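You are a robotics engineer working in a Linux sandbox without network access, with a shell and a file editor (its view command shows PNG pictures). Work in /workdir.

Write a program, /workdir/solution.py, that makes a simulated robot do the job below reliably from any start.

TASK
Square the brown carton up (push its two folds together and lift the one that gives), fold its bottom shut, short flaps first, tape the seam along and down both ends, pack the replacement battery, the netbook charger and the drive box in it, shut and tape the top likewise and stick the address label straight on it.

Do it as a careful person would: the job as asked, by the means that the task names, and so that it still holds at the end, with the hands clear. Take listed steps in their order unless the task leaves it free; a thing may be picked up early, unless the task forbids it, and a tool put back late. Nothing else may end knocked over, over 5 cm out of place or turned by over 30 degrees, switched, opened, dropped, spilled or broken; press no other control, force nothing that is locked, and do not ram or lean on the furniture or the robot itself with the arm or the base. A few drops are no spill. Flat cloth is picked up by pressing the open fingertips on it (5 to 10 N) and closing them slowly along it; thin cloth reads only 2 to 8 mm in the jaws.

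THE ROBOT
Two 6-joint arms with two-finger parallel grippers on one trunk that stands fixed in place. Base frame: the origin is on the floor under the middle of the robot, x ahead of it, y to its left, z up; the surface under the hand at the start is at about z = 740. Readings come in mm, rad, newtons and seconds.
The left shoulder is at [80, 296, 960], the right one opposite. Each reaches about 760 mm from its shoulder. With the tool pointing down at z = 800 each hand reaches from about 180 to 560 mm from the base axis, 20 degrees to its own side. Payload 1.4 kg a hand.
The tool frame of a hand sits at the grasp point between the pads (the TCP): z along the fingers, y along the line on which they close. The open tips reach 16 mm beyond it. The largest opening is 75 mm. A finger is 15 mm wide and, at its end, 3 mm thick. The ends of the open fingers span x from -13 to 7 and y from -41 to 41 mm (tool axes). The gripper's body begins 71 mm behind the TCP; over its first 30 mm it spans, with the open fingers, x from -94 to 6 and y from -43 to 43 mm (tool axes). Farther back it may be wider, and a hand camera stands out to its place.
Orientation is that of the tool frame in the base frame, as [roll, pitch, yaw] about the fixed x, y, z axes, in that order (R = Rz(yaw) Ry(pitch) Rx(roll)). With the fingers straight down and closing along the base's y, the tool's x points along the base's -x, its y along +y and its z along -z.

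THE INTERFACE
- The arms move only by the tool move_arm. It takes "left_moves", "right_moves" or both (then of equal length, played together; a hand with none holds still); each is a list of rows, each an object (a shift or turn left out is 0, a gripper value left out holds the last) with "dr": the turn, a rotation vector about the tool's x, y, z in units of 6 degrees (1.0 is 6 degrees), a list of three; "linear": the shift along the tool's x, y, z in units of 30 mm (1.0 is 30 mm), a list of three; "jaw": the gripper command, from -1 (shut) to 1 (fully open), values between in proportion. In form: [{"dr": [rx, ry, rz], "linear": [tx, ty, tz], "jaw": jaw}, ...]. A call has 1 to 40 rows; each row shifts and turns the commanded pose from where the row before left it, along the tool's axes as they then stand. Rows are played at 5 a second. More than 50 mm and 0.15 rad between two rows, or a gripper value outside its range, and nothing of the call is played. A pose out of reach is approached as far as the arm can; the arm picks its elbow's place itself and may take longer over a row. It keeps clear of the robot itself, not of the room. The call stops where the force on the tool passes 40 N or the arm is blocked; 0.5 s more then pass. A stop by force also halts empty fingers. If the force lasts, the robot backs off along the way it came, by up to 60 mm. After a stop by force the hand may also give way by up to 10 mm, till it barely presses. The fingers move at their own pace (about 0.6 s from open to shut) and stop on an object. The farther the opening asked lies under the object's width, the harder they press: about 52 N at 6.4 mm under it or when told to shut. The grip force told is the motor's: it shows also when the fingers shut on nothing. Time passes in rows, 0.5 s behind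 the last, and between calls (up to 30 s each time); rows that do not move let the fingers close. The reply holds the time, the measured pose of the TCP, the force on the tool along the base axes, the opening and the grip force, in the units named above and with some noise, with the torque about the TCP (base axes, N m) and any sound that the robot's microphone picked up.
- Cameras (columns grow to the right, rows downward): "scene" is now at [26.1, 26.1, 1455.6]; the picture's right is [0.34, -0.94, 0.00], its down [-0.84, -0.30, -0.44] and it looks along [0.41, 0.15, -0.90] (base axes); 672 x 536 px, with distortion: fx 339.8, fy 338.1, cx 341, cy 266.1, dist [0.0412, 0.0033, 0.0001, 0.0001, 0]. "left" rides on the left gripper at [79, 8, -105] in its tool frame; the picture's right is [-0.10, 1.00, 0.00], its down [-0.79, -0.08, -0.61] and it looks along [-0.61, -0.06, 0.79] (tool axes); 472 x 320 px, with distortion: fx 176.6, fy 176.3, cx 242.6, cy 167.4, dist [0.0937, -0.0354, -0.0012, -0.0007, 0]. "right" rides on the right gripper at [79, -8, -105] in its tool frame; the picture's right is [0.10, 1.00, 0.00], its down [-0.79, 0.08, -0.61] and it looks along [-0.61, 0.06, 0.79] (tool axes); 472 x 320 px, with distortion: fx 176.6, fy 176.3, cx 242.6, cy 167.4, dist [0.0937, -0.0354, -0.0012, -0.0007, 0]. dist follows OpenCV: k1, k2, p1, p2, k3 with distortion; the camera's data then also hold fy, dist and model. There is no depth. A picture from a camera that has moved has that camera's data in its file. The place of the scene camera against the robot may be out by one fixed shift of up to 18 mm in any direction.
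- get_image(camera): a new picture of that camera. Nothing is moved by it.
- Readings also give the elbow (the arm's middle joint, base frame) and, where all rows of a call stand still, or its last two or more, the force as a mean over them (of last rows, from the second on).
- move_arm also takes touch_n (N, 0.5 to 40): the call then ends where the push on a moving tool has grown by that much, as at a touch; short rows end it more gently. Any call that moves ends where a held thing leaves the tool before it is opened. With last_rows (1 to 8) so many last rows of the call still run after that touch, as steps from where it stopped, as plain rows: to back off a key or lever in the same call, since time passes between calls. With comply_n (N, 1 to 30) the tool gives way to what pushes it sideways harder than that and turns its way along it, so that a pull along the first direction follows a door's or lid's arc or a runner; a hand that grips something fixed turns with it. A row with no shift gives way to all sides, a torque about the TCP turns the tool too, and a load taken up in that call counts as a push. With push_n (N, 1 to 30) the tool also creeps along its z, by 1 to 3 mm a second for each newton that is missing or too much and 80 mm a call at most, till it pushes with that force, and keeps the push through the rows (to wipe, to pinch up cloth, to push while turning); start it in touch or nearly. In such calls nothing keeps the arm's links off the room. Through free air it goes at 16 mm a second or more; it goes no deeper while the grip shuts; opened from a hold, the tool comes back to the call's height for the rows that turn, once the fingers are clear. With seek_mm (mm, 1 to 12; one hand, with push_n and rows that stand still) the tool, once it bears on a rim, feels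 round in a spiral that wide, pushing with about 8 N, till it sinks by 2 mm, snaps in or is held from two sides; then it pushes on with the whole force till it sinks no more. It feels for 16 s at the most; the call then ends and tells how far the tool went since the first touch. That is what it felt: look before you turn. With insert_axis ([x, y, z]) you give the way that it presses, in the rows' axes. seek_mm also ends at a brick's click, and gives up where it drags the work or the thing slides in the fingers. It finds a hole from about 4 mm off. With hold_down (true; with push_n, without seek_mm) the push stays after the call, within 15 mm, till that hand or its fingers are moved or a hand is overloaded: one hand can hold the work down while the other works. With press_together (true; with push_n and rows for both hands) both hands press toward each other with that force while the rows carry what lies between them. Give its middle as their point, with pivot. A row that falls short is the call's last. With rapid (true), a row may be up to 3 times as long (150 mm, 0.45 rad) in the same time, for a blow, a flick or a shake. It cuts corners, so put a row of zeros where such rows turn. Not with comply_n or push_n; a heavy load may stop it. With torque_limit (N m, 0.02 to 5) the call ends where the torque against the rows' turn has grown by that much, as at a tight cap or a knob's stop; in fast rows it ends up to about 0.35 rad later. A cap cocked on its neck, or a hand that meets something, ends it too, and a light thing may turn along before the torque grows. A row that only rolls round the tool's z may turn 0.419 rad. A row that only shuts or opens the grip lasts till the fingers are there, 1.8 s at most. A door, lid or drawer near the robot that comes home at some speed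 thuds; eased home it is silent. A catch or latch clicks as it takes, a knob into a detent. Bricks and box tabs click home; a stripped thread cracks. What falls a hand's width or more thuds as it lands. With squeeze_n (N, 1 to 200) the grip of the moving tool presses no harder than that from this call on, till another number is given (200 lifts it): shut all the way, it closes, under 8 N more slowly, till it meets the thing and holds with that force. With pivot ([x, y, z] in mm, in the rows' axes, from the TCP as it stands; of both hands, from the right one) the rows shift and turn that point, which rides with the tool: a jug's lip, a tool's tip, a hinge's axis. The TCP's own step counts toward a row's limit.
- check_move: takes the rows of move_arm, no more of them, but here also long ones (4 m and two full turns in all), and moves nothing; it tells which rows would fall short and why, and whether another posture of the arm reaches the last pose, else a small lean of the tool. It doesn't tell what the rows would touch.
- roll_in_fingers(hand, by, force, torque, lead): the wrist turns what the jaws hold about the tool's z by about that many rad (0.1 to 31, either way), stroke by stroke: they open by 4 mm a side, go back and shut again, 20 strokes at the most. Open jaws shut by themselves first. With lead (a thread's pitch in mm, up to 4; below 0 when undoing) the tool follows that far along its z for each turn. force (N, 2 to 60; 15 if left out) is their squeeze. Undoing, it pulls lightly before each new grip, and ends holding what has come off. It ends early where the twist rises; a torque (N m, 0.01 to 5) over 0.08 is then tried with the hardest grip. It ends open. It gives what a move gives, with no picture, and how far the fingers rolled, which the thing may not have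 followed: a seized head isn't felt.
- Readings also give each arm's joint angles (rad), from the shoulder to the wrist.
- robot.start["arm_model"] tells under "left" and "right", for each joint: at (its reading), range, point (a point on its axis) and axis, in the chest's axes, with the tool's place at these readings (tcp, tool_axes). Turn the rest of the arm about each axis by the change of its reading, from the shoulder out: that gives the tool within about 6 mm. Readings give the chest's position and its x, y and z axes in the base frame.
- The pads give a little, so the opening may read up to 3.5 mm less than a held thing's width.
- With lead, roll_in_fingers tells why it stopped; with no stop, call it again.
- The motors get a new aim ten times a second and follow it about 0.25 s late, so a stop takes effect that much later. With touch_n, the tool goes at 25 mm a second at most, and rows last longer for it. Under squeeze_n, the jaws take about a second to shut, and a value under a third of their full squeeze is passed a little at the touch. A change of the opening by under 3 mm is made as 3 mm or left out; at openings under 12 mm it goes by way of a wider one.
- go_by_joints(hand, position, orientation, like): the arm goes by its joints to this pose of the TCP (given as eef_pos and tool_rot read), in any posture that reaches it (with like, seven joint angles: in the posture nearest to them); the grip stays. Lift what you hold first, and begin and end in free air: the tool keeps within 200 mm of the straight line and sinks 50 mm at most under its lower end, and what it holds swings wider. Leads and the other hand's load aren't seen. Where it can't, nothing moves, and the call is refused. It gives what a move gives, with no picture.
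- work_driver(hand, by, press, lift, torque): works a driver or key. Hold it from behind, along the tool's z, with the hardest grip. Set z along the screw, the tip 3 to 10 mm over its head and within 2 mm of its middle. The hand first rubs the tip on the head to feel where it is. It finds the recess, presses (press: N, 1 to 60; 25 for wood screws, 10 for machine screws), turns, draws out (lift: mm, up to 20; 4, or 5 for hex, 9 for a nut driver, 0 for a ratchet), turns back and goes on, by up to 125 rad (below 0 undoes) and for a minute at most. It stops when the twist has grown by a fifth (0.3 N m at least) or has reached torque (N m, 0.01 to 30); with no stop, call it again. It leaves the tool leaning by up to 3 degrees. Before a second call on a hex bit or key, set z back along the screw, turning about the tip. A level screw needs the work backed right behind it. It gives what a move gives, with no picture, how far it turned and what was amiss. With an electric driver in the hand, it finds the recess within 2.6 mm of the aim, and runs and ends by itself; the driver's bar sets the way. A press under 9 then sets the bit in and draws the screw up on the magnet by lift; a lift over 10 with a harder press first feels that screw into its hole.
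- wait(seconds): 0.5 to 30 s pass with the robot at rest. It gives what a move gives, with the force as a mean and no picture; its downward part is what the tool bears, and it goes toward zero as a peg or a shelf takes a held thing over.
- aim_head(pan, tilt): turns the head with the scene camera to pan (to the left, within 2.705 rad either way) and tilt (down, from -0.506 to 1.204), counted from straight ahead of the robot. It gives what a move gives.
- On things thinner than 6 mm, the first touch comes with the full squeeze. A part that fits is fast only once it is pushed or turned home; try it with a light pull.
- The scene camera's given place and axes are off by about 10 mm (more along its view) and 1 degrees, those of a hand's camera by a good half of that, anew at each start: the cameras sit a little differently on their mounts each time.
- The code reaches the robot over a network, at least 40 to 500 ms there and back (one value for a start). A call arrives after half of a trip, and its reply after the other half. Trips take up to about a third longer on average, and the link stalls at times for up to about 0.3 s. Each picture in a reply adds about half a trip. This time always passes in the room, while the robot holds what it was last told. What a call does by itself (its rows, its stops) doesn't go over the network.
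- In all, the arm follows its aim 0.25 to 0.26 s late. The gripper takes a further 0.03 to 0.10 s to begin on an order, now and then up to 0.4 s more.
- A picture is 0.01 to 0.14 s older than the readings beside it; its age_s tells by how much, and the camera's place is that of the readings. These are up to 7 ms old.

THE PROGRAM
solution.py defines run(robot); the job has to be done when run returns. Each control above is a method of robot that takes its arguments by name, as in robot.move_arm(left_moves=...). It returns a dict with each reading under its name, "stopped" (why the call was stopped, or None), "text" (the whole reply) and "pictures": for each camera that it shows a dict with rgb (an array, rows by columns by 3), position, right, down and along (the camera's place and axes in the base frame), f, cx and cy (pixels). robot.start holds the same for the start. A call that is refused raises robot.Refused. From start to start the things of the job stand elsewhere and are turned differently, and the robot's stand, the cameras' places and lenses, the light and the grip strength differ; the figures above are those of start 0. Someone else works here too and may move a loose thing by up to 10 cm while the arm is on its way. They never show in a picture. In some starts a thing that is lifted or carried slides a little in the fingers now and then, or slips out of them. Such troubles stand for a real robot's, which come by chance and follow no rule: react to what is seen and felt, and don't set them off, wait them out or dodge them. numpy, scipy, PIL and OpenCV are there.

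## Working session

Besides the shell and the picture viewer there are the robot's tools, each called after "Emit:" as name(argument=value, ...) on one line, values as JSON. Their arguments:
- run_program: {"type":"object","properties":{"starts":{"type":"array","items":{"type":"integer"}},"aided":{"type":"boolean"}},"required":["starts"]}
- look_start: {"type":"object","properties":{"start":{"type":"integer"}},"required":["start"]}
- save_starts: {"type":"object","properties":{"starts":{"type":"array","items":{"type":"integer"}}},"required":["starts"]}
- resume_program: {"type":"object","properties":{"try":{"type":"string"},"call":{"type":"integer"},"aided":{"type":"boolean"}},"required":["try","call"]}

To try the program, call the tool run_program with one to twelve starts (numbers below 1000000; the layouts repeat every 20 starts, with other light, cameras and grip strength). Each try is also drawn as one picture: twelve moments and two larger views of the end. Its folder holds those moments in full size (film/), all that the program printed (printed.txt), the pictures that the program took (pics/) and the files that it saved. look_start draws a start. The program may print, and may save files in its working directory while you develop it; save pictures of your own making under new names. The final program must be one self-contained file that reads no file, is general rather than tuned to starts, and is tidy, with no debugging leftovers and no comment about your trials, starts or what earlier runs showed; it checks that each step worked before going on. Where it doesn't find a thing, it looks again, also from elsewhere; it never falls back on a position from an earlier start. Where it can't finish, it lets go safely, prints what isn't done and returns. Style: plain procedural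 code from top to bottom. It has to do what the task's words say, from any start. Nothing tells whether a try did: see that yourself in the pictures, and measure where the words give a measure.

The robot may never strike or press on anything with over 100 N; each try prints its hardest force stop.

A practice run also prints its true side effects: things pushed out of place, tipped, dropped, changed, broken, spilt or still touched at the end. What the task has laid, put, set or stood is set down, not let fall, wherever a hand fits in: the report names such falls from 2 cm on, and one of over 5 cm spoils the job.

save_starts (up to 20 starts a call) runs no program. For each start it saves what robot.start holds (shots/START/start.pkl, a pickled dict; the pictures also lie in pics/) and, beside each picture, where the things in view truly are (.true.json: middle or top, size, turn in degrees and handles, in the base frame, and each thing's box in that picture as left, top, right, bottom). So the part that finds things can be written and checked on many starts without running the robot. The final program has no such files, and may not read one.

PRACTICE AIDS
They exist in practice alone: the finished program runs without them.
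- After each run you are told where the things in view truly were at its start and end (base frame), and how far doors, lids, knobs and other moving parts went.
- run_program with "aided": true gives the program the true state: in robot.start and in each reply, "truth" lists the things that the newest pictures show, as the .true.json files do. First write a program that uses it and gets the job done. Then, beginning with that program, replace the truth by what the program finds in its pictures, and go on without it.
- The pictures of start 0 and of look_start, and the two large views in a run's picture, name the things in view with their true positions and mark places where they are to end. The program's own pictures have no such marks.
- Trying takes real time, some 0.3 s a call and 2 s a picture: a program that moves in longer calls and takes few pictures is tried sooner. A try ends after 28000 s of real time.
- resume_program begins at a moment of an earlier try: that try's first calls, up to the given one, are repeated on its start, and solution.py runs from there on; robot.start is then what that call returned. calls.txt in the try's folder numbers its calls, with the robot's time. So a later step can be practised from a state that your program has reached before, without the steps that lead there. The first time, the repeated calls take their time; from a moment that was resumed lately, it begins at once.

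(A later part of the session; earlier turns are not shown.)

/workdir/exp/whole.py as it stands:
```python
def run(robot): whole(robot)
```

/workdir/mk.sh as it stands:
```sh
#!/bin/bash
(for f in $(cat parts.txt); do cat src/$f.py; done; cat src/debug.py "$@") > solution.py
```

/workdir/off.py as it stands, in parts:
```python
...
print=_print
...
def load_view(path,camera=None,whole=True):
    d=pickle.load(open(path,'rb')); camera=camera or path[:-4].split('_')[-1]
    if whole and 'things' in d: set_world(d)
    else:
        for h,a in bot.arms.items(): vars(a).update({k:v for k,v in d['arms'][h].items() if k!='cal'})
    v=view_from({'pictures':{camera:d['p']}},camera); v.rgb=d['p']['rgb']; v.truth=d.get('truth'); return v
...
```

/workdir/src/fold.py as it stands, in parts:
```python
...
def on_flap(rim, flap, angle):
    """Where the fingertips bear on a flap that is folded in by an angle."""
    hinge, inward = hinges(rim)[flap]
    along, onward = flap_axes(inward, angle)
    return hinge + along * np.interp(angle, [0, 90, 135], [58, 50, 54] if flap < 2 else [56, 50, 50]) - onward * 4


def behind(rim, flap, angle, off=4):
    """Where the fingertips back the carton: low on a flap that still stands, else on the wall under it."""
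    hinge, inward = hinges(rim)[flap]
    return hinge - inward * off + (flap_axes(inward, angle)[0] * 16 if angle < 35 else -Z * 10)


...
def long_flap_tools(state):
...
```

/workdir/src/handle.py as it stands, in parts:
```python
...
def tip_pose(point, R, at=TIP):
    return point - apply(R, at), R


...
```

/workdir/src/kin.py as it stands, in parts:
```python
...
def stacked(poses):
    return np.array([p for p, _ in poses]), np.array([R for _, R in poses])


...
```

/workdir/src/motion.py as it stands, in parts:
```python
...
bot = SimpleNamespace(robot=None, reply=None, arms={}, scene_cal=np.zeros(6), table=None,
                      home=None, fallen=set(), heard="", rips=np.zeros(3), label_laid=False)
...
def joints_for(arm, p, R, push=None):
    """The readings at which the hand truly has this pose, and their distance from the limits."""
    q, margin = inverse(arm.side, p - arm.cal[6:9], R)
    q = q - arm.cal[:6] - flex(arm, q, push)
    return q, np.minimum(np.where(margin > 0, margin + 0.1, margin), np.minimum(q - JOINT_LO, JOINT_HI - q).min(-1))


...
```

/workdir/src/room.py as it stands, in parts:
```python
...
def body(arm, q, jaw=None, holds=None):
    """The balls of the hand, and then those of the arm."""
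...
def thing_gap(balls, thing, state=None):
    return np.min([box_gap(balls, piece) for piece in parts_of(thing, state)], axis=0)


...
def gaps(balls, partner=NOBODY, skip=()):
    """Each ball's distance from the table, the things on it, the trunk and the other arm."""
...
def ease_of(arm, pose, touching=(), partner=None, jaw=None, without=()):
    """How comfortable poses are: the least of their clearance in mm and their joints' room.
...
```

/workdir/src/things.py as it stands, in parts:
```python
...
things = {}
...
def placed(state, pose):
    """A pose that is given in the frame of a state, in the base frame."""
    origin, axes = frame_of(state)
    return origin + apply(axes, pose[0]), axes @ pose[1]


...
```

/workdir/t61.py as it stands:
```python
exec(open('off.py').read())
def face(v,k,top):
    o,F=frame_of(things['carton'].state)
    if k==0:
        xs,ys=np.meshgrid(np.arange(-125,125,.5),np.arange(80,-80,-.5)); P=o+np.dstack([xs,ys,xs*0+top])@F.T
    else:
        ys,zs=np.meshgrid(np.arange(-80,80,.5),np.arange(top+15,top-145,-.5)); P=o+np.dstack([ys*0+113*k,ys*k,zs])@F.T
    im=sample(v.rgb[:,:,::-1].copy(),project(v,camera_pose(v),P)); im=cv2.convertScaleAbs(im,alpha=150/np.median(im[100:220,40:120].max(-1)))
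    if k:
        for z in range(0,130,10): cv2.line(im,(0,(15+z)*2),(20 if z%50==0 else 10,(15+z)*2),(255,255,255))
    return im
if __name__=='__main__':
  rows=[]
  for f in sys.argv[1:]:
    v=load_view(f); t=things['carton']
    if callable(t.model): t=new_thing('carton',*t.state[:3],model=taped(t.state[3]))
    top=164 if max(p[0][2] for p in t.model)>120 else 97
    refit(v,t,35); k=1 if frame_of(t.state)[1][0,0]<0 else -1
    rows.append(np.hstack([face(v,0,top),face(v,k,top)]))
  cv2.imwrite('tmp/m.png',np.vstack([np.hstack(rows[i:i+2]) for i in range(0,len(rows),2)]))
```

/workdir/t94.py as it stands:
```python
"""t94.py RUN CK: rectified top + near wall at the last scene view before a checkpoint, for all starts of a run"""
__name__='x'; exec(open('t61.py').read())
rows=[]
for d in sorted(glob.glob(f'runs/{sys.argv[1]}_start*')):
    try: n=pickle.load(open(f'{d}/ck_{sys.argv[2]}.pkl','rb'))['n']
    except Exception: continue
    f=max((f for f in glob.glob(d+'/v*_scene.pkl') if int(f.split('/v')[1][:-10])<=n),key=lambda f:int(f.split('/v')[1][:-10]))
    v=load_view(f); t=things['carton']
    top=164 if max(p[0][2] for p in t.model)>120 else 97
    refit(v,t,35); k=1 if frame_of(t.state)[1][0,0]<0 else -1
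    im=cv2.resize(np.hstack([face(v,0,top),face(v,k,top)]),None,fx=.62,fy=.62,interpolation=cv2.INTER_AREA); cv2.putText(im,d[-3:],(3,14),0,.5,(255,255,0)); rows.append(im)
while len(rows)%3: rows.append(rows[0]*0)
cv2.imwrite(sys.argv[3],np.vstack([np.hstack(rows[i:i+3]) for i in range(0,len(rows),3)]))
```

View /workdir/runs/108_start180/v755_scene.png

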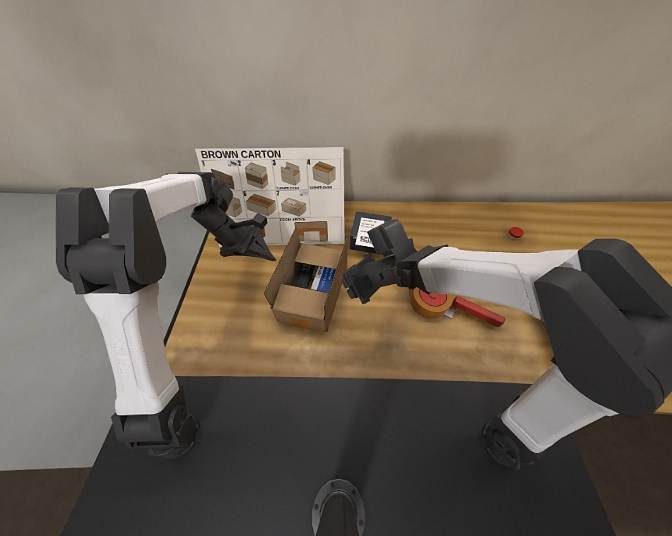

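```bash
cd /workdir; export OMP_NUM_THREADS=1 OPENBLAS_NUM_THREADS=1; cat > t96.py <<'E'
exec(open('off.py').read())
np.set_printoptions(suppress=True,precision=1,linewidth=160)
v=load_view('runs/108_start180/v755_scene.pkl')
L,R=bot.arms.values()
st=things['carton'].state
sc,pair=long_flap_tools(st)
Rr=pair[1]
for name,p in (('92',on_flap(st[3],2,92)),('33',on_flap(st[3],2,33)),('near',behind(st[3],2,53,20)),('back',behind(st[3],2,53,4)),('before',on_flap(st[3],2,-25))):
    pose=placed(st,tip_pose(p,Rr)); q=joints_for(R,*pose)[0]
    b=body(R,q,0); g=gaps(b)
    print(name,p,pose[0],np.degrees(q),ease_of(R,stacked([pose])),g.min(),g.argmin(),len(b),[ (n,thing_gap(b,t).min().round()) for n,t in things.items()])
E
python t96.py; grep -n "LIMITS\|RANGE" src/kin.py | head -5; grep -n "def ease_of" -A22 src/room.py; sed -n 770,790p runs/108_start180/calls.txt | cut -c1-100 | tr '\n' ';'; grep -n "def regain" -A22 src/motion.py
```

```text
92 [  0.  -21.4  96.3] [409.4  50.1 847.6] [ 42.8  27.1 115.5  -6.6  66.7 -80.4] [-12.3] -12.348161376411365 4 31 [('leaflet', np.float64(197.0)), ('feeder', np.float64(97.0)), ('gun', np.float64(132.0)), ('carton', np.float64(-12.0))]
33 [  0.  -45.6 141.3] [403.4  26.7 892.6] [ 40.7  17.9 116.8   2.2  65.4 -82.2] [-7.5] -7.528328666452203 2 31 [('leaflet', np.float64(230.0)), ('feeder', np.float64(132.0)), ('gun', np.float64(152.0)), ('carton', np.float64(-8.0))]
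near [  0.  -91.5  84. ] [392.  -17.8 835.3] [ 36.1  19.6 130.5 -11.6  62.5 -86.2] [13.8] 13.773940403536912 6 31 [('leaflet', np.float64(228.0)), ('feeder', np.float64(100.0)), ('gun', np.float64(82.0)), ('carton', np.float64(14.0))]
back [  0.  -75.5  84. ] [395.9  -2.3 835.3] [ 37.8  21.7 127.5 -11.3  63.6 -84.7] [-2.3] -2.276868936297432 6 31 [('leaflet', np.float64(223.0)), ('feeder', np.float64(94.0)), ('gun', np.float64(89.0)), ('carton', np.float64(-2.0))]
before [  0.  -98.8 143.1] [390.1 -24.8 894.4] [ 35.3   9.7 126.4   2.7  62.  -86.9] [21.5] 21.542260263878486 6 31 [('leaflet', np.float64(256.0)), ('feeder', np.float64(143.0)), ('gun', np.float64(134.0)), ('carton', np.float64(22.0))]
83:def ease_of(arm, pose, touching=(), partner=None, jaw=None, without=()):
84-    """How comfortable poses are: the least of their clearance in mm and their joints' room.
85-
86-    The fingers and what they hold may be at the things named in touching; those named in without don't count."""
87-    q, margin = joints_for(arm, *pose)
88-    ease = np.array(np.degrees(margin) * 1.5 - 50 * (margin < 0))
89-    partner = body(other(arm), other(arm).q) if partner is None else partner
90-    near, clearance = 12 + len(arm.holds), []
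91-    for batch in np.array_split(q[margin >= 0], 1 + np.sum(margin >= 0) // 400):
92-        balls = body(arm, batch, jaw)
93-        clearance.append(np.min([gaps(balls[:, :near], partner, touching + without).min(-1),
94-                                 gaps(balls[:, near:], partner, without).min(-1), trunk_gap(arm, batch, jaw) - 5], axis=0))
95-    ease[margin >= 0] = np.minimum(ease[margin >= 0], np.concatenate(clearance))
96-    return ease[()]
97-
98-
99-def pressing_ease(arm, pose, push):
100-    """How well the hand can push with a force: the robot refuses an aim that is near its chest or far from the hand."""
101-    q = joints_for(arm, *pose)[0]
102-    aim = q + extra_aim(arm, q, push)
103-    return np.minimum(trunk_gap(arm, aim, 30), 45 + 4 * size(push) - size(forward(arm.side, aim)[0] - forward(arm.side, q)[0]))
104-
105-
770 1661.2 s move_arm;771 1662.7 s move_arm;772 1665.2 s wait;773 1667.5 s move_arm;774 1670.1 s move_arm;775 1671.3 s move_arm;776 1672.5 s move_arm;777 1674.6 s move_arm;778 1676.0 s move_arm;779 1677.4 s move_arm;780 1678.8 s move_arm;781 1680.7 s move_arm;782 1681.6 s go_by_joints;783 1682.5 s go_by_joints;784 1683.9 s move_arm;785 1685.3 s move_arm;786 1687.2 s move_arm;787 1688.1 s go_by_joints;788 1688.9 s go_by_joints;789 1690.8 s move_arm;790 1691.7 s go_by_joints;145:def regain(arm):
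146-    """Give a hand the aim that the robot has dropped. One that has meanwhile sagged under its load is driven back to its goal."""
147-    if arm.load and lag(arm) > 14:
148-        arm.aim = aims_for(arm, [arm.goal], arm.push)[0][0]
149-    return tell_aim(arm)
150-
151-
152-def take_aim(arm, known):
153-    """Start afresh from where the hand is. Where the robot's aim is unknown, or the hand sags under a load, it is set anew."""
154-    arm.bias, arm.drive, arm.push = np.zeros(6), np.zeros(6), np.zeros(3)
155-    arm.aim = forward(arm.side, arm.q + extra_aim(arm, arm.q, arm.push))[:2]
156-    if arm.load or not known:
157-        tell_aim(arm)
158-    arm.goal = pose_of(arm)
159-
160-
161-def play(arms, rows, **options):
162-    """Play rows. Tells why they stopped or fell short, if they did; the hands then start afresh from where they are.
163-
164-    The robot also takes a soft arm for blocked that has reached its goal under a load, and drops all aims; they are given again."""
165-    reply = call("move_arm", **rows, **options)
166-    stopped = reply["stopped"] or next((reply[key] for key in reply if "out of reach" in key), None)
167-    ended_blocked = stopped and "blocked" in stopped and "row %d " % len(rows[arms[0].side + "_moves"]) in stopped
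```

```bash
cd /workdir
./mk.sh exp/whole.py; python tmp/unused.py
```

```text
unused ['run'] dups set()
[] 2987
```

Emit:
run_program(starts=[193,194,195,196,197,198,199,200,201,202,203,204])

```text
start 193: the program ran to its end; ended at 2260 s after 956 calls; force stops 0; side effects: none; picture: runs/109_start193/film.png
truly, at the start (base frame, mm): brown carton middle [249.0, 105.0, 742.0], turned -74.0 degrees; replacement battery middle [371.0, 323.0, 749.0], turned 168.0 degrees; brown carton inside top [211.0, 94.0, 813.0], turned -74.0 degrees; netbook charger middle [498.0, 48.0, 754.0], turned 109.0 degrees; drive box middle [516.0, 206.0, 751.0], turned 175.0 degrees; address label middle [506.0, -178.0, 815.0], turned -98.0 degrees; brown carton back wall middle [287.0, -30.0, 751.0], turned to 178.0 degrees (shut 90.0, open 0.0); brown carton back bottom flap middle [209.0, -52.0, 751.0], turned to 0.0 degrees (shut 90.0, open 0.0); brown carton left top flap middle [313.0, 165.0, 748.0], turned to 0.0 degrees (shut 90.0, open 0.0); brown carton back top flap middle [366.0, -8.0, 751.0], turned to 0.0 degrees (shut 90.0, open 0.0); brown carton front top flap middle [328.0, 127.0, 742.0], turned to 0.0 degrees (shut 90.0, open 0.0); brown carton left wall middle [238.0, 143.0, 748.0], turned to 2.0 degrees (shut 90.0, open 0.0); brown carton front bottom flap middle [171.0, 83.0, 742.0], turned to 0.0 degrees (shut 90.0, open 0.0); brown carton left bottom flap middle [164.0, 122.0, 748.0], turned to 0.0 degrees (shut 90.0, open 0.0); label feeder middle [531.0, -182.0, 777.0], turned -98.0 degrees; carton leaflet middle [699.0, 118.0, 873.0], turned -92.0 degrees
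truly, at the end (base frame, mm): brown carton middle [430.0, 139.0, 787.0], turned -16.0 degrees; address label middle [417.0, 84.0, 835.0], turned -108.0 degrees; folded blue t-shirt middle [313.0, -680.0, 771.0], turned -89.0 degrees; folded grey t-shirt middle [305.0, -688.0, 750.0], turned -91.0 degrees
truly, parts that move: brown carton back wall turns from 90 (shut) to 0 (open) degrees: 178 at the start, 45 to 178 on the way, 91.8 at the end; brown carton back bottom flap turns from 90 (shut) to 0 (open) degrees: 0 at the start, -11.8 to 90.3 on the way, 90 at the end; brown carton left top flap turns from 90 (shut) to 0 (open) degrees: 0 at the start, -10 to 146.8 on the way, 90 at the end; brown carton back top flap turns from 90 (shut) to 0 (open) degrees: 0 at the start, -8.3 to 90.3 on the way, 90.2 at the end; brown carton front top flap turns from 90 (shut) to 0 (open) degrees: 0 at the start, -2 to 90.3 on the way, 90.3 at the end; brown carton left wall turns from 90 (shut) to 0 (open) degrees: 2 at the start, 2 to 135 on the way, 88.2 at the end; brown carton front bottom flap turns from 90 (shut) to 0 (open) degrees: 0 at the start, -1.2 to 90.4 on the way, 90 at the end; brown carton left bottom flap turns from 90 (shut) to 0 (open) degrees: 0 at the start, -3.3 to 149 on the way, 89.7 at the end
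624 Trouble: the hand does not get past the carton's flaps
956 The carton is done

start 194: the program ran to its end; ended at 2530 s after 1012 calls; force stops 0; side effects: none; picture: runs/109_start194/film.png
truly, at the start (base frame, mm): brown carton middle [320.0, 70.0, 742.0], turned -90.0 degrees; replacement battery middle [511.0, 298.0, 749.0], turned -144.0 degrees; brown carton inside top [280.0, 70.0, 813.0], turned -90.0 degrees; netbook charger middle [235.0, 308.0, 754.0], turned 162.0 degrees; drive box middle [510.0, 169.0, 751.0], turned -165.0 degrees; address label middle [550.0, -90.0, 815.0], turned -90.0 degrees; brown carton back bottom flap middle [239.0, -70.0, 751.0], turned to 0.0 degrees (shut 90.0, open 0.0); brown carton back wall middle [320.0, -70.0, 751.0], turned to 178.0 degrees (shut 90.0, open 0.0); brown carton front bottom flap middle [239.0, 70.0, 742.0], turned to 0.0 degrees (shut 90.0, open 0.0); brown carton back top flap middle [401.0, -70.0, 751.0], turned to 0.0 degrees (shut 90.0, open 0.0); brown carton left bottom flap middle [243.0, 110.0, 748.0], turned to 0.0 degrees (shut 90.0, open 0.0); brown carton left wall middle [320.0, 110.0, 748.0], turned to 2.0 degrees (shut 90.0, open 0.0); brown carton front top flap middle [401.0, 70.0, 742.0], turned to 0.0 degrees (shut 90.0, open 0.0); brown carton left top flap middle [397.0, 110.0, 748.0], turned to 0.0 degrees (shut 90.0, open 0.0); red tape gun middle [364.0, -306.0, 769.0], turned 10.0 degrees; label feeder middle [576.0, -90.0, 777.0], turned -90.0 degrees
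truly, at the end (base frame, mm): brown carton middle [446.0, 184.0, 787.0], turned -10.0 degrees; address label middle [436.0, 142.0, 835.0], turned -101.0 degrees; folded blue t-shirt middle [313.0, -630.0, 771.0], turned -89.0 degrees; folded grey t-shirt middle [305.0, -638.0, 750.0], turned -91.0 degrees
truly, parts that move: brown carton back bottom flap turns from 90 (shut) to 0 (open) degrees: 0 at the start, -15.1 to 90.4 on the way, 90 at the end; brown carton back wall turns from 90 (shut) to 0 (open) degrees: 178 at the start, 45 to 178 on the way, 90.2 at the end; brown carton front bottom flap turns from 90 (shut) to 0 (open) degrees: 0 at the start, -2 to 90.4 on the way, 90 at the end; brown carton back top flap turns from 90 (shut) to 0 (open) degrees: 0 at the start, -12.2 to 90.4 on the way, 90.2 at the end; brown carton left bottom flap turns from 90 (shut) to 0 (open) degrees: 0 at the start, -3.1 to 150 on the way, 89.7 at the end; brown carton left wall turns from 90 (shut) to 0 (open) degrees: 2 at the start, 2 to 135 on the way, 89.8 at the end; brown carton front top flap turns from 90 (shut) to 0 (open) degrees: 0 at the start, -1.4 to 90.3 on the way, 90.3 at the end; brown carton left top flap turns from 90 (shut) to 0 (open) degrees: 0 at the start, -2.3 to 146.8 on the way, 90 at the end
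1012 The carton is done

start 195: the program ran to its end; ended at 2530 s after 1077 calls; force stops 0; side effects: none; picture: runs/109_start195/film.png
truly, at the start (base frame, mm): replacement battery middle [418.0, 206.0, 749.0], turned -160.0 degrees; brown carton inside top [412.0, -20.0, 813.0], turned -76.0 degrees; netbook charger middle [306.0, 412.0, 754.0], turned -66.0 degrees; drive box middle [632.0, 93.0, 751.0], turned 71.0 degrees; address label middle [698.0, -142.0, 815.0], turned -93.0 degrees; brown carton front bottom flap middle [371.0, -30.0, 742.0], turned to 0.0 degrees (shut 90.0, open 0.0); brown carton left bottom flap middle [366.0, 10.0, 748.0], turned to 0.0 degrees (shut 90.0, open 0.0); brown carton back bottom flap middle [404.0, -166.0, 751.0], turned to 0.0 degrees (shut 90.0, open 0.0); brown carton left wall middle [441.0, 28.0, 748.0], turned to 2.0 degrees (shut 90.0, open 0.0); brown carton back wall middle [483.0, -147.0, 751.0], turned to 178.0 degrees (shut 90.0, open 0.0); brown carton left top flap middle [516.0, 46.0, 748.0], turned to 0.0 degrees (shut 90.0, open 0.0); brown carton front top flap middle [530.0, 8.0, 742.0], turned to 0.0 degrees (shut 90.0, open 0.0); brown carton back top flap middle [562.0, -128.0, 751.0], turned to 0.0 degrees (shut 90.0, open 0.0); red tape gun middle [438.0, -338.0, 769.0], turned 11.0 degrees
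truly, at the end (base frame, mm): brown carton middle [406.0, 5.0, 787.0], turned 165.0 degrees; address label middle [416.0, 54.0, 835.0], turned -106.0 degrees; folded blue t-shirt middle [413.0, -680.0, 771.0], turned -89.0 degrees; folded grey t-shirt middle [405.0, -688.0, 750.0], turned -91.0 degrees
truly, parts that move: brown carton front bottom flap turns from 90 (shut) to 0 (open) degrees: 0 at the start, -1.8 to 90.4 on the way, 90 at the end; brown carton left bottom flap turns from 90 (shut) to 0 (open) degrees: 0 at the start, -4.2 to 149.1 on the way, 89.7 at the end; brown carton back bottom flap turns from 90 (shut) to 0 (open) degrees: 0 at the start, -11.3 to 90.3 on the way, 89.9 at the end; brown carton left wall turns from 90 (shut) to 0 (open) degrees: 2 at the start, 2 to 135 on the way, 88.1 at the end; brown carton back wall turns from 90 (shut) to 0 (open) degrees: 178 at the start, 45 to 178 on the way, 91.9 at the end; brown carton left top flap turns from 90 (shut) to 0 (open) degrees: 0 at the start, -9.3 to 146.8 on the way, 90 at the end; brown carton front top flap turns from 90 (shut) to 0 (open) degrees: 0 at the start, -1.4 to 90.4 on the way, 90.3 at the end; brown carton back top flap turns from 90 (shut) to 0 (open) degrees: 0 at the start, -9.5 to 90.3 on the way, 90.2 at the end
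436 Trouble: the tape gun ran off its way
1077 The carton is done

start 196: the program ran to its end; ended at 2274 s after 986 calls; force stops 0; side effects: none; picture: runs/109_start196/film.png
truly, at the start (base frame, mm): brown carton middle [353.0, -77.0, 742.0], turned -89.0 degrees; replacement battery middle [551.0, 205.0, 749.0], turned -134.0 degrees; brown carton inside top [313.0, -78.0, 813.0], turned -89.0 degrees; netbook charger middle [356.0, 208.0, 754.0], turned -80.0 degrees; drive box middle [559.0, -105.0, 751.0], turned -162.0 degrees; address label middle [652.0, -252.0, 815.0], turned -109.0 degrees; brown carton back wall middle [355.0, -217.0, 751.0], turned to 178.0 degrees (shut 90.0, open 0.0); brown carton back top flap middle [437.0, -215.0, 751.0], turned to 0.0 degrees (shut 90.0, open 0.0); brown carton back bottom flap middle [274.0, -218.0, 751.0], turned to 0.0 degrees (shut 90.0, open 0.0); brown carton front top flap middle [434.0, -75.0, 742.0], turned to 0.0 degrees (shut 90.0, open 0.0); brown carton left wall middle [352.0, -37.0, 748.0], turned to 2.0 degrees (shut 90.0, open 0.0); brown carton front bottom flap middle [272.0, -78.0, 742.0], turned to 0.0 degrees (shut 90.0, open 0.0); brown carton left top flap middle [430.0, -35.0, 748.0], turned to 0.0 degrees (shut 90.0, open 0.0); brown carton left bottom flap middle [275.0, -38.0, 748.0], turned to 0.0 degrees (shut 90.0, open 0.0); label feeder middle [677.0, -261.0, 777.0], turned -109.0 degrees; red tape gun middle [549.0, -481.0, 769.0], turned 16.0 degrees
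truly, at the end (base frame, mm): brown carton middle [412.0, 128.0, 787.0], turned -8.0 degrees; address label middle [410.0, 73.0, 835.0], turned -99.0 degrees; folded blue t-shirt middle [413.0, -780.0, 771.0], turned -89.0 degrees
truly, parts that move: brown carton back wall turns from 90 (shut) to 0 (open) degrees: 178 at the start, 45 to 178 on the way, 91.9 at the end; brown carton back top flap turns from 90 (shut) to 0 (open) degrees: 0 at the start, -8.8 to 90.4 on the way, 90.2 at the end; brown carton back bottom flap turns from 90 (shut) to 0 (open) degrees: 0 at the start, -11.5 to 90.4 on the way, 90 at the end; brown carton front top flap turns from 90 (shut) to 0 (open) degrees: 0 at the start, -0.6 to 90.3 on the way, 90.3 at the end; brown carton left wall turns from 90 (shut) to 0 (open) degrees: 2 at the start, 2 to 135 on the way, 88.1 at the end; brown carton front bottom flap turns from 90 (shut) to 0 (open) degrees: 0 at the start, -0.4 to 90.4 on the way, 90 at the end; brown carton left top flap turns from 90 (shut) to 0 (open) degrees: 0 at the start, -1.8 to 146.8 on the way, 90 at the end; brown carton left bottom flap turns from 90 (shut) to 0 (open) degrees: 0 at the start, 0 to 150.9 on the way, 89.7 at the end
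986 The carton is done

start 197: the program ran to its end; ended at 2393 s after 992 calls; force stops 0; side effects: none; picture: runs/109_start197/film.png
truly, at the start (base frame, mm): replacement battery middle [327.0, 221.0, 749.0], turned 169.0 degrees; brown carton inside top [330.0, -80.0, 813.0], turned -90.0 degrees; netbook charger middle [532.0, -115.0, 754.0], turned 102.0 degrees; drive box middle [537.0, 171.0, 751.0], turned 152.0 degrees; address label middle [600.0, -240.0, 815.0], turned -90.0 degrees; brown carton back wall middle [370.0, -220.0, 751.0], turned to 178.0 degrees (shut 90.0, open 0.0); brown carton back bottom flap middle [289.0, -220.0, 751.0], turned to 0.0 degrees (shut 90.0, open 0.0); brown carton back top flap middle [451.0, -220.0, 751.0], turned to 0.0 degrees (shut 90.0, open 0.0); brown carton left bottom flap middle [293.0, -40.0, 748.0], turned to 0.0 degrees (shut 90.0, open 0.0); brown carton front bottom flap middle [289.0, -80.0, 742.0], turned to 0.0 degrees (shut 90.0, open 0.0); brown carton left wall middle [370.0, -40.0, 748.0], turned to 2.0 degrees (shut 90.0, open 0.0); brown carton front top flap middle [451.0, -80.0, 742.0], turned to 0.0 degrees (shut 90.0, open 0.0); brown carton left top flap middle [447.0, -40.0, 748.0], turned to 0.0 degrees (shut 90.0, open 0.0); red tape gun middle [414.0, -456.0, 769.0], turned 10.0 degrees; label feeder middle [626.0, -240.0, 777.0], turned -90.0 degrees
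truly, at the end (base frame, mm): brown carton middle [426.0, 169.0, 787.0], turned -9.0 degrees; address label middle [411.0, 78.0, 835.0], turned -99.0 degrees; folded blue t-shirt middle [363.0, -780.0, 771.0], turned -89.0 degrees; red tape gun middle [415.0, -456.0, 769.0], turned 10.0 degrees
truly, parts that move: brown carton back wall turns from 90 (shut) to 0 (open) degrees: 178 at the start, 45 to 178 on the way, 91.9 at the end; brown carton back bottom flap turns from 90 (shut) to 0 (open) degrees: 0 at the start, -10.5 to 90.4 on the way, 90 at the end; brown carton back top flap turns from 90 (shut) to 0 (open) degrees: 0 at the start, -6.1 to 90.4 on the way, 90.3 at the end; brown carton left bottom flap turns from 90 (shut) to 0 (open) degrees: 0 at the start, -0.3 to 150.8 on the way, 89.7 at the end; brown carton front bottom flap turns from 90 (shut) to 0 (open) degrees: 0 at the start, -1.9 to 90.4 on the way, 90 at the end; brown carton left wall turns from 90 (shut) to 0 (open) degrees: 2 at the start, 2 to 135 on the way, 88.1 at the end; brown carton front top flap turns from 90 (shut) to 0 (open) degrees: 0 at the start, -0.6 to 90.3 on the way, 90.2 at the end; brown carton left top flap turns from 90 (shut) to 0 (open) degrees: 0 at the start, -1.5 to 146.6 on the way, 90 at the end
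568 Trouble: the charger slipped out of the hand
992 The carton is done

start 198: the program ran to its end; ended at 2124 s after 941 calls; force stops 0; side effects: none; picture: runs/109_start198/film.png
truly, at the start (base frame, mm): brown carton middle [379.0, -128.0, 742.0], turned -85.0 degrees; replacement battery middle [358.0, 147.0, 749.0], turned 107.0 degrees; brown carton inside top [339.0, -132.0, 813.0], turned -85.0 degrees; netbook charger middle [515.0, 52.0, 754.0], turned -170.0 degrees; drive box middle [621.0, -40.0, 751.0], turned -24.0 degrees; address label middle [668.0, -279.0, 815.0], turned -112.0 degrees; brown carton back wall middle [391.0, -268.0, 751.0], turned to 178.0 degrees (shut 90.0, open 0.0); brown carton back bottom flap middle [310.0, -275.0, 751.0], turned to 0.0 degrees (shut 90.0, open 0.0); brown carton front bottom flap middle [298.0, -135.0, 742.0], turned to 0.0 degrees (shut 90.0, open 0.0); brown carton left wall middle [375.0, -88.0, 748.0], turned to 2.0 degrees (shut 90.0, open 0.0); brown carton left bottom flap middle [298.0, -95.0, 748.0], turned to 0.0 degrees (shut 90.0, open 0.0); brown carton back top flap middle [472.0, -261.0, 751.0], turned to 0.0 degrees (shut 90.0, open 0.0); brown carton front top flap middle [460.0, -121.0, 742.0], turned to 0.0 degrees (shut 90.0, open 0.0); brown carton left top flap middle [453.0, -82.0, 748.0], turned to 0.0 degrees (shut 90.0, open 0.0); red tape gun middle [485.0, -521.0, 769.0], turned 18.0 degrees; label feeder middle [692.0, -289.0, 777.0], turned -112.0 degrees
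truly, at the end (base frame, mm): brown carton middle [436.0, 115.0, 787.0], turned -14.0 degrees; address label middle [417.0, 21.0, 835.0], turned -104.0 degrees; red tape gun middle [494.0, -520.0, 769.0], turned 17.0 degrees
truly, parts that move: brown carton back wall turns from 90 (shut) to 0 (open) degrees: 178 at the start, 45 to 178 on the way, 91.9 at the end; brown carton back bottom flap turns from 90 (shut) to 0 (open) degrees: 0 at the start, -10.9 to 90.4 on the way, 90 at the end; brown carton front bottom flap turns from 90 (shut) to 0 (open) degrees: 0 at the start, -2.5 to 90.4 on the way, 90 at the end; brown carton left wall turns from 90 (shut) to 0 (open) degrees: 2 at the start, 2 to 135 on the way, 88.1 at the end; brown carton left bottom flap turns from 90 (shut) to 0 (open) degrees: 0 at the start, -2.1 to 149.7 on the way, 89.7 at the end; brown carton back top flap turns from 90 (shut) to 0 (open) degrees: 0 at the start, -8.6 to 90.4 on the way, 90.3 at the end; brown carton front top flap turns from 90 (shut) to 0 (open) degrees: 0 at the start, -1.6 to 90.3 on the way, 90.2 at the end; brown carton left top flap turns from 90 (shut) to 0 (open) degrees: 0 at the start, -2.2 to 146.9 on the way, 90 at the end
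941 The carton is done

start 199: the program ran to its end; ended at 2152 s after 977 calls; force stops 0; side effects: none; picture: runs/109_start199/film.png
truly, at the start (base frame, mm): brown carton middle [392.0, -122.0, 742.0], turned -81.0 degrees; replacement battery middle [401.0, 237.0, 749.0], turned -82.0 degrees; brown carton inside top [353.0, -128.0, 813.0], turned -81.0 degrees; netbook charger middle [274.0, 152.0, 754.0], turned 131.0 degrees; drive box middle [547.0, 57.0, 751.0], turned 140.0 degrees; address label middle [567.0, -260.0, 815.0], turned -86.0 degrees; brown carton front bottom flap middle [312.0, -134.0, 742.0], turned to 0.0 degrees (shut 90.0, open 0.0); brown carton left bottom flap middle [309.0, -94.0, 748.0], turned to 0.0 degrees (shut 90.0, open 0.0); brown carton back bottom flap middle [334.0, -273.0, 751.0], turned to 0.0 degrees (shut 90.0, open 0.0); brown carton left wall middle [386.0, -82.0, 748.0], turned to 2.0 degrees (shut 90.0, open 0.0); brown carton back wall middle [414.0, -260.0, 751.0], turned to 178.0 degrees (shut 90.0, open 0.0); brown carton left top flap middle [462.0, -70.0, 748.0], turned to 0.0 degrees (shut 90.0, open 0.0); brown carton front top flap middle [472.0, -109.0, 742.0], turned to 0.0 degrees (shut 90.0, open 0.0); brown carton back top flap middle [494.0, -247.0, 751.0], turned to 0.0 degrees (shut 90.0, open 0.0); label feeder middle [593.0, -258.0, 777.0], turned -86.0 degrees; red tape gun middle [431.0, -497.0, 769.0], turned 11.0 degrees
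truly, at the end (base frame, mm): brown carton middle [407.0, 10.0, 787.0], turned 164.0 degrees; address label middle [421.0, 59.0, 835.0], turned -106.0 degrees; red tape gun middle [427.0, -503.0, 769.0], turned 10.0 degrees; folded blue t-shirt middle [363.0, -780.0, 771.0], turned -89.0 degrees; folded grey t-shirt middle [355.0, -788.0, 750.0], turned -91.0 degrees
truly, parts that move: brown carton front bottom flap turns from 90 (shut) to 0 (open) degrees: 0 at the start, -1.1 to 90.4 on the way, 90 at the end; brown carton left bottom flap turns from 90 (shut) to 0 (open) degrees: 0 at the start, -1.2 to 149.8 on the way, 89.7 at the end; brown carton back bottom flap turns from 90 (shut) to 0 (open) degrees: 0 at the start, -10 to 90.4 on the way, 90 at the end; brown carton left wall turns from 90 (shut) to 0 (open) degrees: 2 at the start, 2 to 135 on the way, 89.1 at the end; brown carton back wall turns from 90 (shut) to 0 (open) degrees: 178 at the start, 45 to 178 on the way, 90.9 at the end; brown carton left top flap turns from 90 (shut) to 0 (open) degrees: 0 at the start, -3.4 to 146.7 on the way, 90 at the end; brown carton front top flap turns from 90 (shut) to 0 (open) degrees: 0 at the start, -1 to 90.4 on the way, 90.3 at the end; brown carton back top flap turns from 90 (shut) to 0 (open) degrees: 0 at the start, -7.7 to 90.3 on the way, 90.2 at the end
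289 Trouble: the drive box slipped out of the hand
789 Trouble: the gun slipped out of the hand
977 The carton is done

start 200: the program ran to its end; ended at 2003 s after 937 calls; force stops 0; side effects: none; picture: runs/109_start200/film.png
truly, at the start (base frame, mm): brown carton middle [264.0, 34.0, 742.0], turned -82.0 degrees; replacement battery middle [210.0, 329.0, 749.0], turned 90.0 degrees; brown carton inside top [225.0, 28.0, 813.0], turned -82.0 degrees; netbook charger middle [510.0, 138.0, 754.0], turned -58.0 degrees; drive box middle [352.0, 397.0, 751.0], turned 164.0 degrees; address label middle [607.0, -85.0, 815.0], turned -101.0 degrees; brown carton back wall middle [284.0, -105.0, 751.0], turned to 178.0 degrees (shut 90.0, open 0.0); brown carton left wall middle [259.0, 74.0, 748.0], turned to 2.0 degrees (shut 90.0, open 0.0); brown carton front top flap middle [345.0, 45.0, 742.0], turned to 0.0 degrees (shut 90.0, open 0.0); brown carton front bottom flap middle [184.0, 22.0, 742.0], turned to 0.0 degrees (shut 90.0, open 0.0); brown carton back top flap middle [364.0, -93.0, 751.0], turned to 0.0 degrees (shut 90.0, open 0.0); brown carton back bottom flap middle [203.0, -116.0, 751.0], turned to 0.0 degrees (shut 90.0, open 0.0); brown carton left top flap middle [335.0, 84.0, 748.0], turned to 0.0 degrees (shut 90.0, open 0.0); brown carton left bottom flap middle [182.0, 63.0, 748.0], turned to 0.0 degrees (shut 90.0, open 0.0); red tape gun middle [401.0, -272.0, 769.0], turned 11.0 degrees; carton leaflet middle [701.0, 211.0, 873.0], turned -87.0 degrees
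truly, at the end (base frame, mm): brown carton middle [418.0, 7.0, 787.0], turned 163.0 degrees; address label middle [444.0, 104.0, 835.0], turned -108.0 degrees; folded blue t-shirt middle [313.0, -630.0, 771.0], turned -89.0 degrees; folded grey t-shirt middle [305.0, -638.0, 750.0], turned -91.0 degrees
truly, parts that move: brown carton back wall turns from 90 (shut) to 0 (open) degrees: 178 at the start, 45 to 178 on the way, 91.9 at the end; brown carton left wall turns from 90 (shut) to 0 (open) degrees: 2 at the start, 2 to 135 on the way, 88.1 at the end; brown carton front top flap turns from 90 (shut) to 0 (open) degrees: 0 at the start, -1.4 to 90.4 on the way, 90.2 at the end; brown carton front bottom flap turns from 90 (shut) to 0 (open) degrees: 0 at the start, -4.2 to 90.4 on the way, 90 at the end; brown carton back top flap turns from 90 (shut) to 0 (open) degrees: 0 at the start, -2.8 to 90.3 on the way, 90.3 at the end; brown carton back bottom flap turns from 90 (shut) to 0 (open) degrees: 0 at the start, -12.1 to 90.3 on the way, 90 at the end; brown carton left top flap turns from 90 (shut) to 0 (open) degrees: 0 at the start, -3.3 to 146.6 on the way, 90 at the end; brown carton left bottom flap turns from 90 (shut) to 0 (open) degrees: 0 at the start, -2 to 149.2 on the way, 89.7 at the end
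937 The carton is done

start 201: the program ran to its end; ended at 2189 s after 1023 calls; force stops 0; side effects: none; picture: runs/109_start201/film.png
truly, at the start (base frame, mm): brown carton middle [499.0, 41.0, 742.0], turned -82.0 degrees; replacement battery middle [592.0, 375.0, 749.0], turned 123.0 degrees; brown carton inside top [459.0, 36.0, 813.0], turned -82.0 degrees; netbook charger middle [398.0, 332.0, 754.0], turned -49.0 degrees; drive box middle [472.0, 218.0, 751.0], turned -6.0 degrees; address label middle [715.0, -131.0, 815.0], turned -69.0 degrees; brown carton left bottom flap middle [417.0, 71.0, 748.0], turned to 0.0 degrees (shut 90.0, open 0.0); brown carton back bottom flap middle [437.0, -108.0, 751.0], turned to 0.0 degrees (shut 90.0, open 0.0); brown carton front bottom flap middle [418.0, 31.0, 742.0], turned to 0.0 degrees (shut 90.0, open 0.0); brown carton left wall middle [493.0, 81.0, 748.0], turned to 2.0 degrees (shut 90.0, open 0.0); brown carton back wall middle [517.0, -97.0, 751.0], turned to 178.0 degrees (shut 90.0, open 0.0); brown carton left top flap middle [570.0, 91.0, 748.0], turned to 0.0 degrees (shut 90.0, open 0.0); brown carton front top flap middle [579.0, 52.0, 742.0], turned to 0.0 degrees (shut 90.0, open 0.0); brown carton back top flap middle [598.0, -87.0, 751.0], turned to 0.0 degrees (shut 90.0, open 0.0)
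truly, at the end (base frame, mm): brown carton middle [430.0, 194.0, 787.0], turned -9.0 degrees; address label middle [421.0, 105.0, 835.0], turned -100.0 degrees; folded blue t-shirt middle [463.0, -630.0, 771.0], turned -89.0 degrees
truly, parts that move: brown carton left bottom flap turns from 90 (shut) to 0 (open) degrees: 0 at the start, -0.5 to 149.2 on the way, 89.7 at the end; brown carton back bottom flap turns from 90 (shut) to 0 (open) degrees: 0 at the start, -10.7 to 90.3 on the way, 90 at the end; brown carton front bottom flap turns from 90 (shut) to 0 (open) degrees: 0 at the start, -4.4 to 90.4 on the way, 90 at the end; brown carton left wall turns from 90 (shut) to 0 (open) degrees: 2 at the start, 2 to 135 on the way, 88.7 at the end; brown carton back wall turns from 90 (shut) to 0 (open) degrees: 178 at the start, 45 to 178 on the way, 91.3 at the end; brown carton left top flap turns from 90 (shut) to 0 (open) degrees: 0 at the start, 0 to 146.7 on the way, 90 at the end; brown carton front top flap turns from 90 (shut) to 0 (open) degrees: 0 at the start, -1.7 to 90.3 on the way, 90.3 at the end; brown carton back top flap turns from 90 (shut) to 0 (open) degrees: 0 at the start, -3.1 to 90.4 on the way, 90.3 at the end
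1023 The carton is done

start 202: the program ran to its end; ended at 2216 s after 957 calls; force stops 1, the hardest at 40 N; side effects: none; picture: runs/109_start202/film.png
truly, at the start (base frame, mm): brown carton middle [312.0, -74.0, 742.0], turned -90.0 degrees; replacement battery middle [327.0, 268.0, 749.0], turned -34.0 degrees; brown carton inside top [272.0, -74.0, 813.0], turned -90.0 degrees; netbook charger middle [259.0, 147.0, 754.0], turned 160.0 degrees; drive box middle [487.0, 159.0, 751.0], turned 113.0 degrees; address label middle [514.0, -215.0, 815.0], turned -71.0 degrees; brown carton left wall middle [311.0, -33.0, 748.0], turned to 2.0 degrees (shut 90.0, open 0.0); brown carton back wall middle [313.0, -213.0, 751.0], turned to 178.0 degrees (shut 90.0, open 0.0); brown carton front top flap middle [393.0, -73.0, 742.0], turned to 0.0 degrees (shut 90.0, open 0.0); brown carton front bottom flap middle [230.0, -74.0, 742.0], turned to 0.0 degrees (shut 90.0, open 0.0); brown carton left top flap middle [389.0, -33.0, 748.0], turned to 0.0 degrees (shut 90.0, open 0.0); brown carton left bottom flap middle [234.0, -34.0, 748.0], turned to 0.0 degrees (shut 90.0, open 0.0); brown carton back top flap middle [394.0, -213.0, 751.0], turned to 0.0 degrees (shut 90.0, open 0.0); brown carton back bottom flap middle [231.0, -214.0, 751.0], turned to 0.0 degrees (shut 90.0, open 0.0); label feeder middle [539.0, -207.0, 777.0], turned -71.0 degrees; carton leaflet middle [708.0, 96.0, 873.0], turned -90.0 degrees
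truly, at the end (base frame, mm): brown carton middle [406.0, 12.0, 787.0], turned 163.0 degrees; address label middle [418.0, 63.0, 835.0], turned -106.0 degrees; folded blue t-shirt middle [313.0, -730.0, 771.0], turned -89.0 degrees; folded grey t-shirt middle [305.0, -738.0, 750.0], turned -91.0 degrees; red tape gun middle [427.0, -442.0, 769.0], turned -7.0 degrees
truly, parts that move: brown carton left wall turns from 90 (shut) to 0 (open) degrees: 2 at the start, 2 to 135 on the way, 89.2 at the end; brown carton back wall turns from 90 (shut) to 0 (open) degrees: 178 at the start, 45 to 178 on the way, 90.9 at the end; brown carton front top flap turns from 90 (shut) to 0 (open) degrees: 0 at the start, -0.9 to 90.4 on the way, 90.3 at the end; brown carton front bottom flap turns from 90 (shut) to 0 (open) degrees: 0 at the start, -0.8 to 90.4 on the way, 90 at the end; brown carton left top flap turns from 90 (shut) to 0 (open) degrees: 0 at the start, 0 to 146.8 on the way, 90 at the end; brown carton left bottom flap turns from 90 (shut) to 0 (open) degrees: 0 at the start, 0 to 150.1 on the way, 89.7 at the end; brown carton back top flap turns from 90 (shut) to 0 (open) degrees: 0 at the start, -9.9 to 90.3 on the way, 90.2 at the end; brown carton back bottom flap turns from 90 (shut) to 0 (open) degrees: 0 at the start, -9.8 to 90.4 on the way, 90 at the end
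957 The carton is done

start 203: the program ran to its end; ended at 2349 s after 1082 calls; force stops 0; side effects: none; picture: runs/109_start203/film.png
truly, at the start (base frame, mm): brown carton middle [420.0, -30.0, 742.0], turned -90.0 degrees; replacement battery middle [490.0, 289.0, 749.0], turned -27.0 degrees; brown carton inside top [380.0, -30.0, 813.0], turned -90.0 degrees; netbook charger middle [488.0, 151.0, 754.0], turned -9.0 degrees; drive box middle [614.0, 28.0, 751.0], turned 123.0 degrees; address label middle [650.0, -190.0, 815.0], turned -90.0 degrees; brown carton back bottom flap middle [339.0, -170.0, 751.0], turned to 0.0 degrees (shut 90.0, open 0.0); brown carton front bottom flap middle [339.0, -30.0, 742.0], turned to 0.0 degrees (shut 90.0, open 0.0); brown carton back wall middle [420.0, -170.0, 751.0], turned to 178.0 degrees (shut 90.0, open 0.0); brown carton left bottom flap middle [343.0, 10.0, 748.0], turned to 0.0 degrees (shut 90.0, open 0.0); brown carton left wall middle [420.0, 10.0, 748.0], turned to 2.0 degrees (shut 90.0, open 0.0); brown carton back top flap middle [501.0, -170.0, 751.0], turned to 0.0 degrees (shut 90.0, open 0.0); brown carton front top flap middle [501.0, -30.0, 742.0], turned to 0.0 degrees (shut 90.0, open 0.0); brown carton left top flap middle [497.0, 10.0, 748.0], turned to 0.0 degrees (shut 90.0, open 0.0); red tape gun middle [464.0, -406.0, 769.0], turned 10.0 degrees; label feeder middle [676.0, -190.0, 777.0], turned -90.0 degrees
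truly, at the end (base frame, mm): brown carton middle [417.0, -6.0, 787.0], turned 160.0 degrees; address label middle [434.0, 43.0, 835.0], turned -110.0 degrees; folded blue t-shirt middle [413.0, -730.0, 771.0], turned -89.0 degrees
truly, parts that move: brown carton back bottom flap turns from 90 (shut) to 0 (open) degrees: 0 at the start, -11.2 to 90.3 on the way, 90 at the end; brown carton front bottom flap turns from 90 (shut) to 0 (open) degrees: 0 at the start, -1.4 to 90.4 on the way, 90 at the end; brown carton back wall turns from 90 (shut) to 0 (open) degrees: 178 at the start, 45 to 178 on the way, 91.9 at the end; brown carton left bottom flap turns from 90 (shut) to 0 (open) degrees: 0 at the start, 0 to 151 on the way, 89.7 at the end; brown carton left wall turns from 90 (shut) to 0 (open) degrees: 2 at the start, 2 to 135 on the way, 88.1 at the end; brown carton back top flap turns from 90 (shut) to 0 (open) degrees: 0 at the start, -9.5 to 90.3 on the way, 90.2 at the end; brown carton front top flap turns from 90 (shut) to 0 (open) degrees: 0 at the start, -0.5 to 90.4 on the way, 90.3 at the end; brown carton left top flap turns from 90 (shut) to 0 (open) degrees: 0 at the start, -3.1 to 146.8 on the way, 90 at the end
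705 Trouble: the drive box slipped out of the hand
721 Trouble: the drive box slipped out of the hand
1082 The carton is done

start 204: the program ran to its end; ended at 2160 s after 1003 calls; force stops 0; side effects: none; picture: runs/109_start204/film.png
truly, at the start (base frame, mm): brown carton middle [258.0, -77.0, 742.0], turned -65.0 degrees; replacement battery middle [287.0, 257.0, 749.0], turned -142.0 degrees; brown carton inside top [222.0, -94.0, 813.0], turned -65.0 degrees; netbook charger middle [301.0, 116.0, 754.0], turned -121.0 degrees; drive box middle [479.0, 121.0, 751.0], turned -20.0 degrees; address label middle [578.0, -246.0, 815.0], turned -94.0 degrees; brown carton back wall middle [318.0, -203.0, 751.0], turned to 178.0 degrees (shut 90.0, open 0.0); brown carton back top flap middle [391.0, -168.0, 751.0], turned to 0.0 degrees (shut 90.0, open 0.0); brown carton left top flap middle [311.0, -7.0, 748.0], turned to 0.0 degrees (shut 90.0, open 0.0); brown carton back bottom flap middle [244.0, -238.0, 751.0], turned to 0.0 degrees (shut 90.0, open 0.0); brown carton front top flap middle [331.0, -42.0, 742.0], turned to 0.0 degrees (shut 90.0, open 0.0); brown carton left wall middle [241.0, -40.0, 748.0], turned to 2.0 degrees (shut 90.0, open 0.0); label feeder middle [604.0, -248.0, 777.0], turned -94.0 degrees; brown carton left bottom flap middle [171.0, -74.0, 748.0], turned to 0.0 degrees (shut 90.0, open 0.0); red tape gun middle [438.0, -473.0, 769.0], turned -3.0 degrees; brown carton front bottom flap middle [184.0, -111.0, 742.0], turned to 0.0 degrees (shut 90.0, open 0.0)
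truly, at the end (base frame, mm): brown carton middle [414.0, -11.0, 787.0], turned 161.0 degrees; address label middle [425.0, 37.0, 835.0], turned -110.0 degrees; folded blue t-shirt middle [313.0, -780.0, 771.0], turned -89.0 degrees; red tape gun middle [436.0, -472.0, 769.0], turned -3.0 degrees; folded grey t-shirt middle [305.0, -788.0, 750.0], turned -91.0 degrees
truly, parts that move: brown carton back wall turns from 90 (shut) to 0 (open) degrees: 178 at the start, 45 to 178 on the way, 92 at the end; brown carton back top flap turns from 90 (shut) to 0 (open) degrees: 0 at the start, -7.2 to 90.3 on the way, 90.2 at the end; brown carton left top flap turns from 90 (shut) to 0 (open) degrees: 0 at the start, -4.2 to 146.6 on the way, 90 at the end; brown carton back bottom flap turns from 90 (shut) to 0 (open) degrees: 0 at the start, -9.8 to 90.3 on the way, 90 at the end; brown carton front top flap turns from 90 (shut) to 0 (open) degrees: 0 at the start, -0.3 to 90.3 on the way, 90.3 at the end; brown carton left wall turns from 90 (shut) to 0 (open) degrees: 2 at the start, 2 to 135 on the way, 88 at the end; brown carton left bottom flap turns from 90 (shut) to 0 (open) degrees: 0 at the start, -0.3 to 150.2 on the way, 89.7 at the end; brown carton front bottom flap turns from 90 (shut) to 0 (open) degrees: 0 at the start, -1.1 to 90.4 on the way, 90 at the end
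1003 The carton is done
```

```bash
cd /workdir
export OMP_NUM_THREADS=1 OPENBLAS_NUM_THREADS=1; python t94.py 109 8 tmp/m1.png >/dev/null; python t94.py 109 16 tmp/m2.png > /dev/null; grep -B5 -A4 "passed its limit" runs/109_start202/log.txt | cut -c1-170; echo ---; grep -B12 -A8 "ran off" runs/109_start195/log.txt | cut -c1-150; echo ---; grep -B4 -A3 "get past" runs/109_start193/log.txt | cut -c1-150; echo ---; grep -B4 -A7 "Trouble" runs/109_start203/log.txt | cut -c1-150
```

```text
  [604] locate carton scene 13 [391.9  79.7 257.3  94.    1.1  -1.6  -0.8  -4.3  -2. ]
  [609] grip_seen charger [ 3.  0. -0.] [ 0. -1. -0.]
  [619] set_down l [ 1. -1. -1.]
  [623] pack_item charger [-58. -13.] True
  [628] settle l [26. -4. 11.]
  [631] STOP stopped in row 5 (left hand): the force on the tool passed its limit at 40 N (the readings are from after the stop); the commanded pose is now the measured o
  [633] take drive box left True 55.2
  [636] locate carton scene 61 [402.4  20.6 263.   94.    2.2  -1.5   1.6  -5.5  -2. ]
  [641] grip_seen drive box [ 3. -0. -2.] [-0.  1. -0.]
  [650] set_down l [-1.  0. -1.]
---
  [380] take gun right True 21.9
  [384] grip_seen gun [-1. -0.  1.] [-0.  0.  0.]
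  [391] set_down r [-0. -0. -0.]
  [394] put_down right [ 439.  -339.5   50.8]
#394 done
== checkpoint 7 call 394
===== 7 tape the bottom t 933.9
  [406] take gun right True 21.9
  [411] settle l [-2.  2.  9.]
  [424] grip_seen gun [-2. -0. -7.] [-1.  1.  1.]
  [430] heard: rip
  [436] heard: rip
Trouble: the tape gun ran off its way
  [437] heard: snap
  [443] grip_seen gun [-5.  0.  0.] [ 0.  8. -0.]
  [449] set_down r [-0.  0.  2.]
  [452] put_down right [ 438.9 -340.3   50.8]
  [457] tell_apart [361.7 109.8 161.8 161.   89.3  91.5  88.1  86.1   2.4]
  [472] locate carton scene 71 [360.9 110.  161.9 161.   87.4  92.4  87.4  84.1   2.8]
  [488] locate carton scene 46 [382.5  96.2 166.  161.   84.9  92.6  84.   84.2   3.1]
  [504] slide carton [425.  80. 165.] [430.9  77.2 168.5 161.   82.5  93.3  87.6  85.    2.7]
---
  [591] set_down l [ 1. -0.  3.]
  [595] pack_item charger [-58. -13.] True
  [606] take drive box left True 55.0
  [614] grip_seen drive box [-2.  0.  7.] [0. 6. 0.]
Trouble: the hand does not get past the carton's flaps
  [629] grip_seen drive box [-3.  0.  7.] [-0.  7.  0.]
  [634] set_down l [-1.  0. -1.]
  [637] put_down left [537.6 244.  -80.3]
---
  [688] pack_item charger [-58. -13.] True
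  [700] take drive box left True 55.5
  [704] STOP stopped in row 8 (left hand): the held thing left the tool; the commanded pose is now the measured one
  [705] dropped drive box
Trouble: the drive box slipped out of the hand
  [708] seek drive box [653.9 309.4 142.7]
  [710] best_move drive box 7 left [654. 309. 143.] [577.  303.  142.7]
  [719] take drive box left True 55.1
  [720] STOP stopped in row 6 (left hand): the held thing left the tool; the commanded pose is now the measured one
  [721] dropped drive box
Trouble: the drive box slipped out of the hand
  [724] seek drive box [652.9 308.5 139.5]
  [726] best_move drive box 7 left [653. 309. 140.] [577.  303.  139.5]
  [729] settle l [4. 1. 5.]
  [738] take drive box left True 55.1
  [742] grip_seen drive box [-1. -0. -2.] [ 0. -0.  0.]
  [747] set_down l [-0.  0.  1.]
  [750] put_down left [577.  303.  139.5]
```

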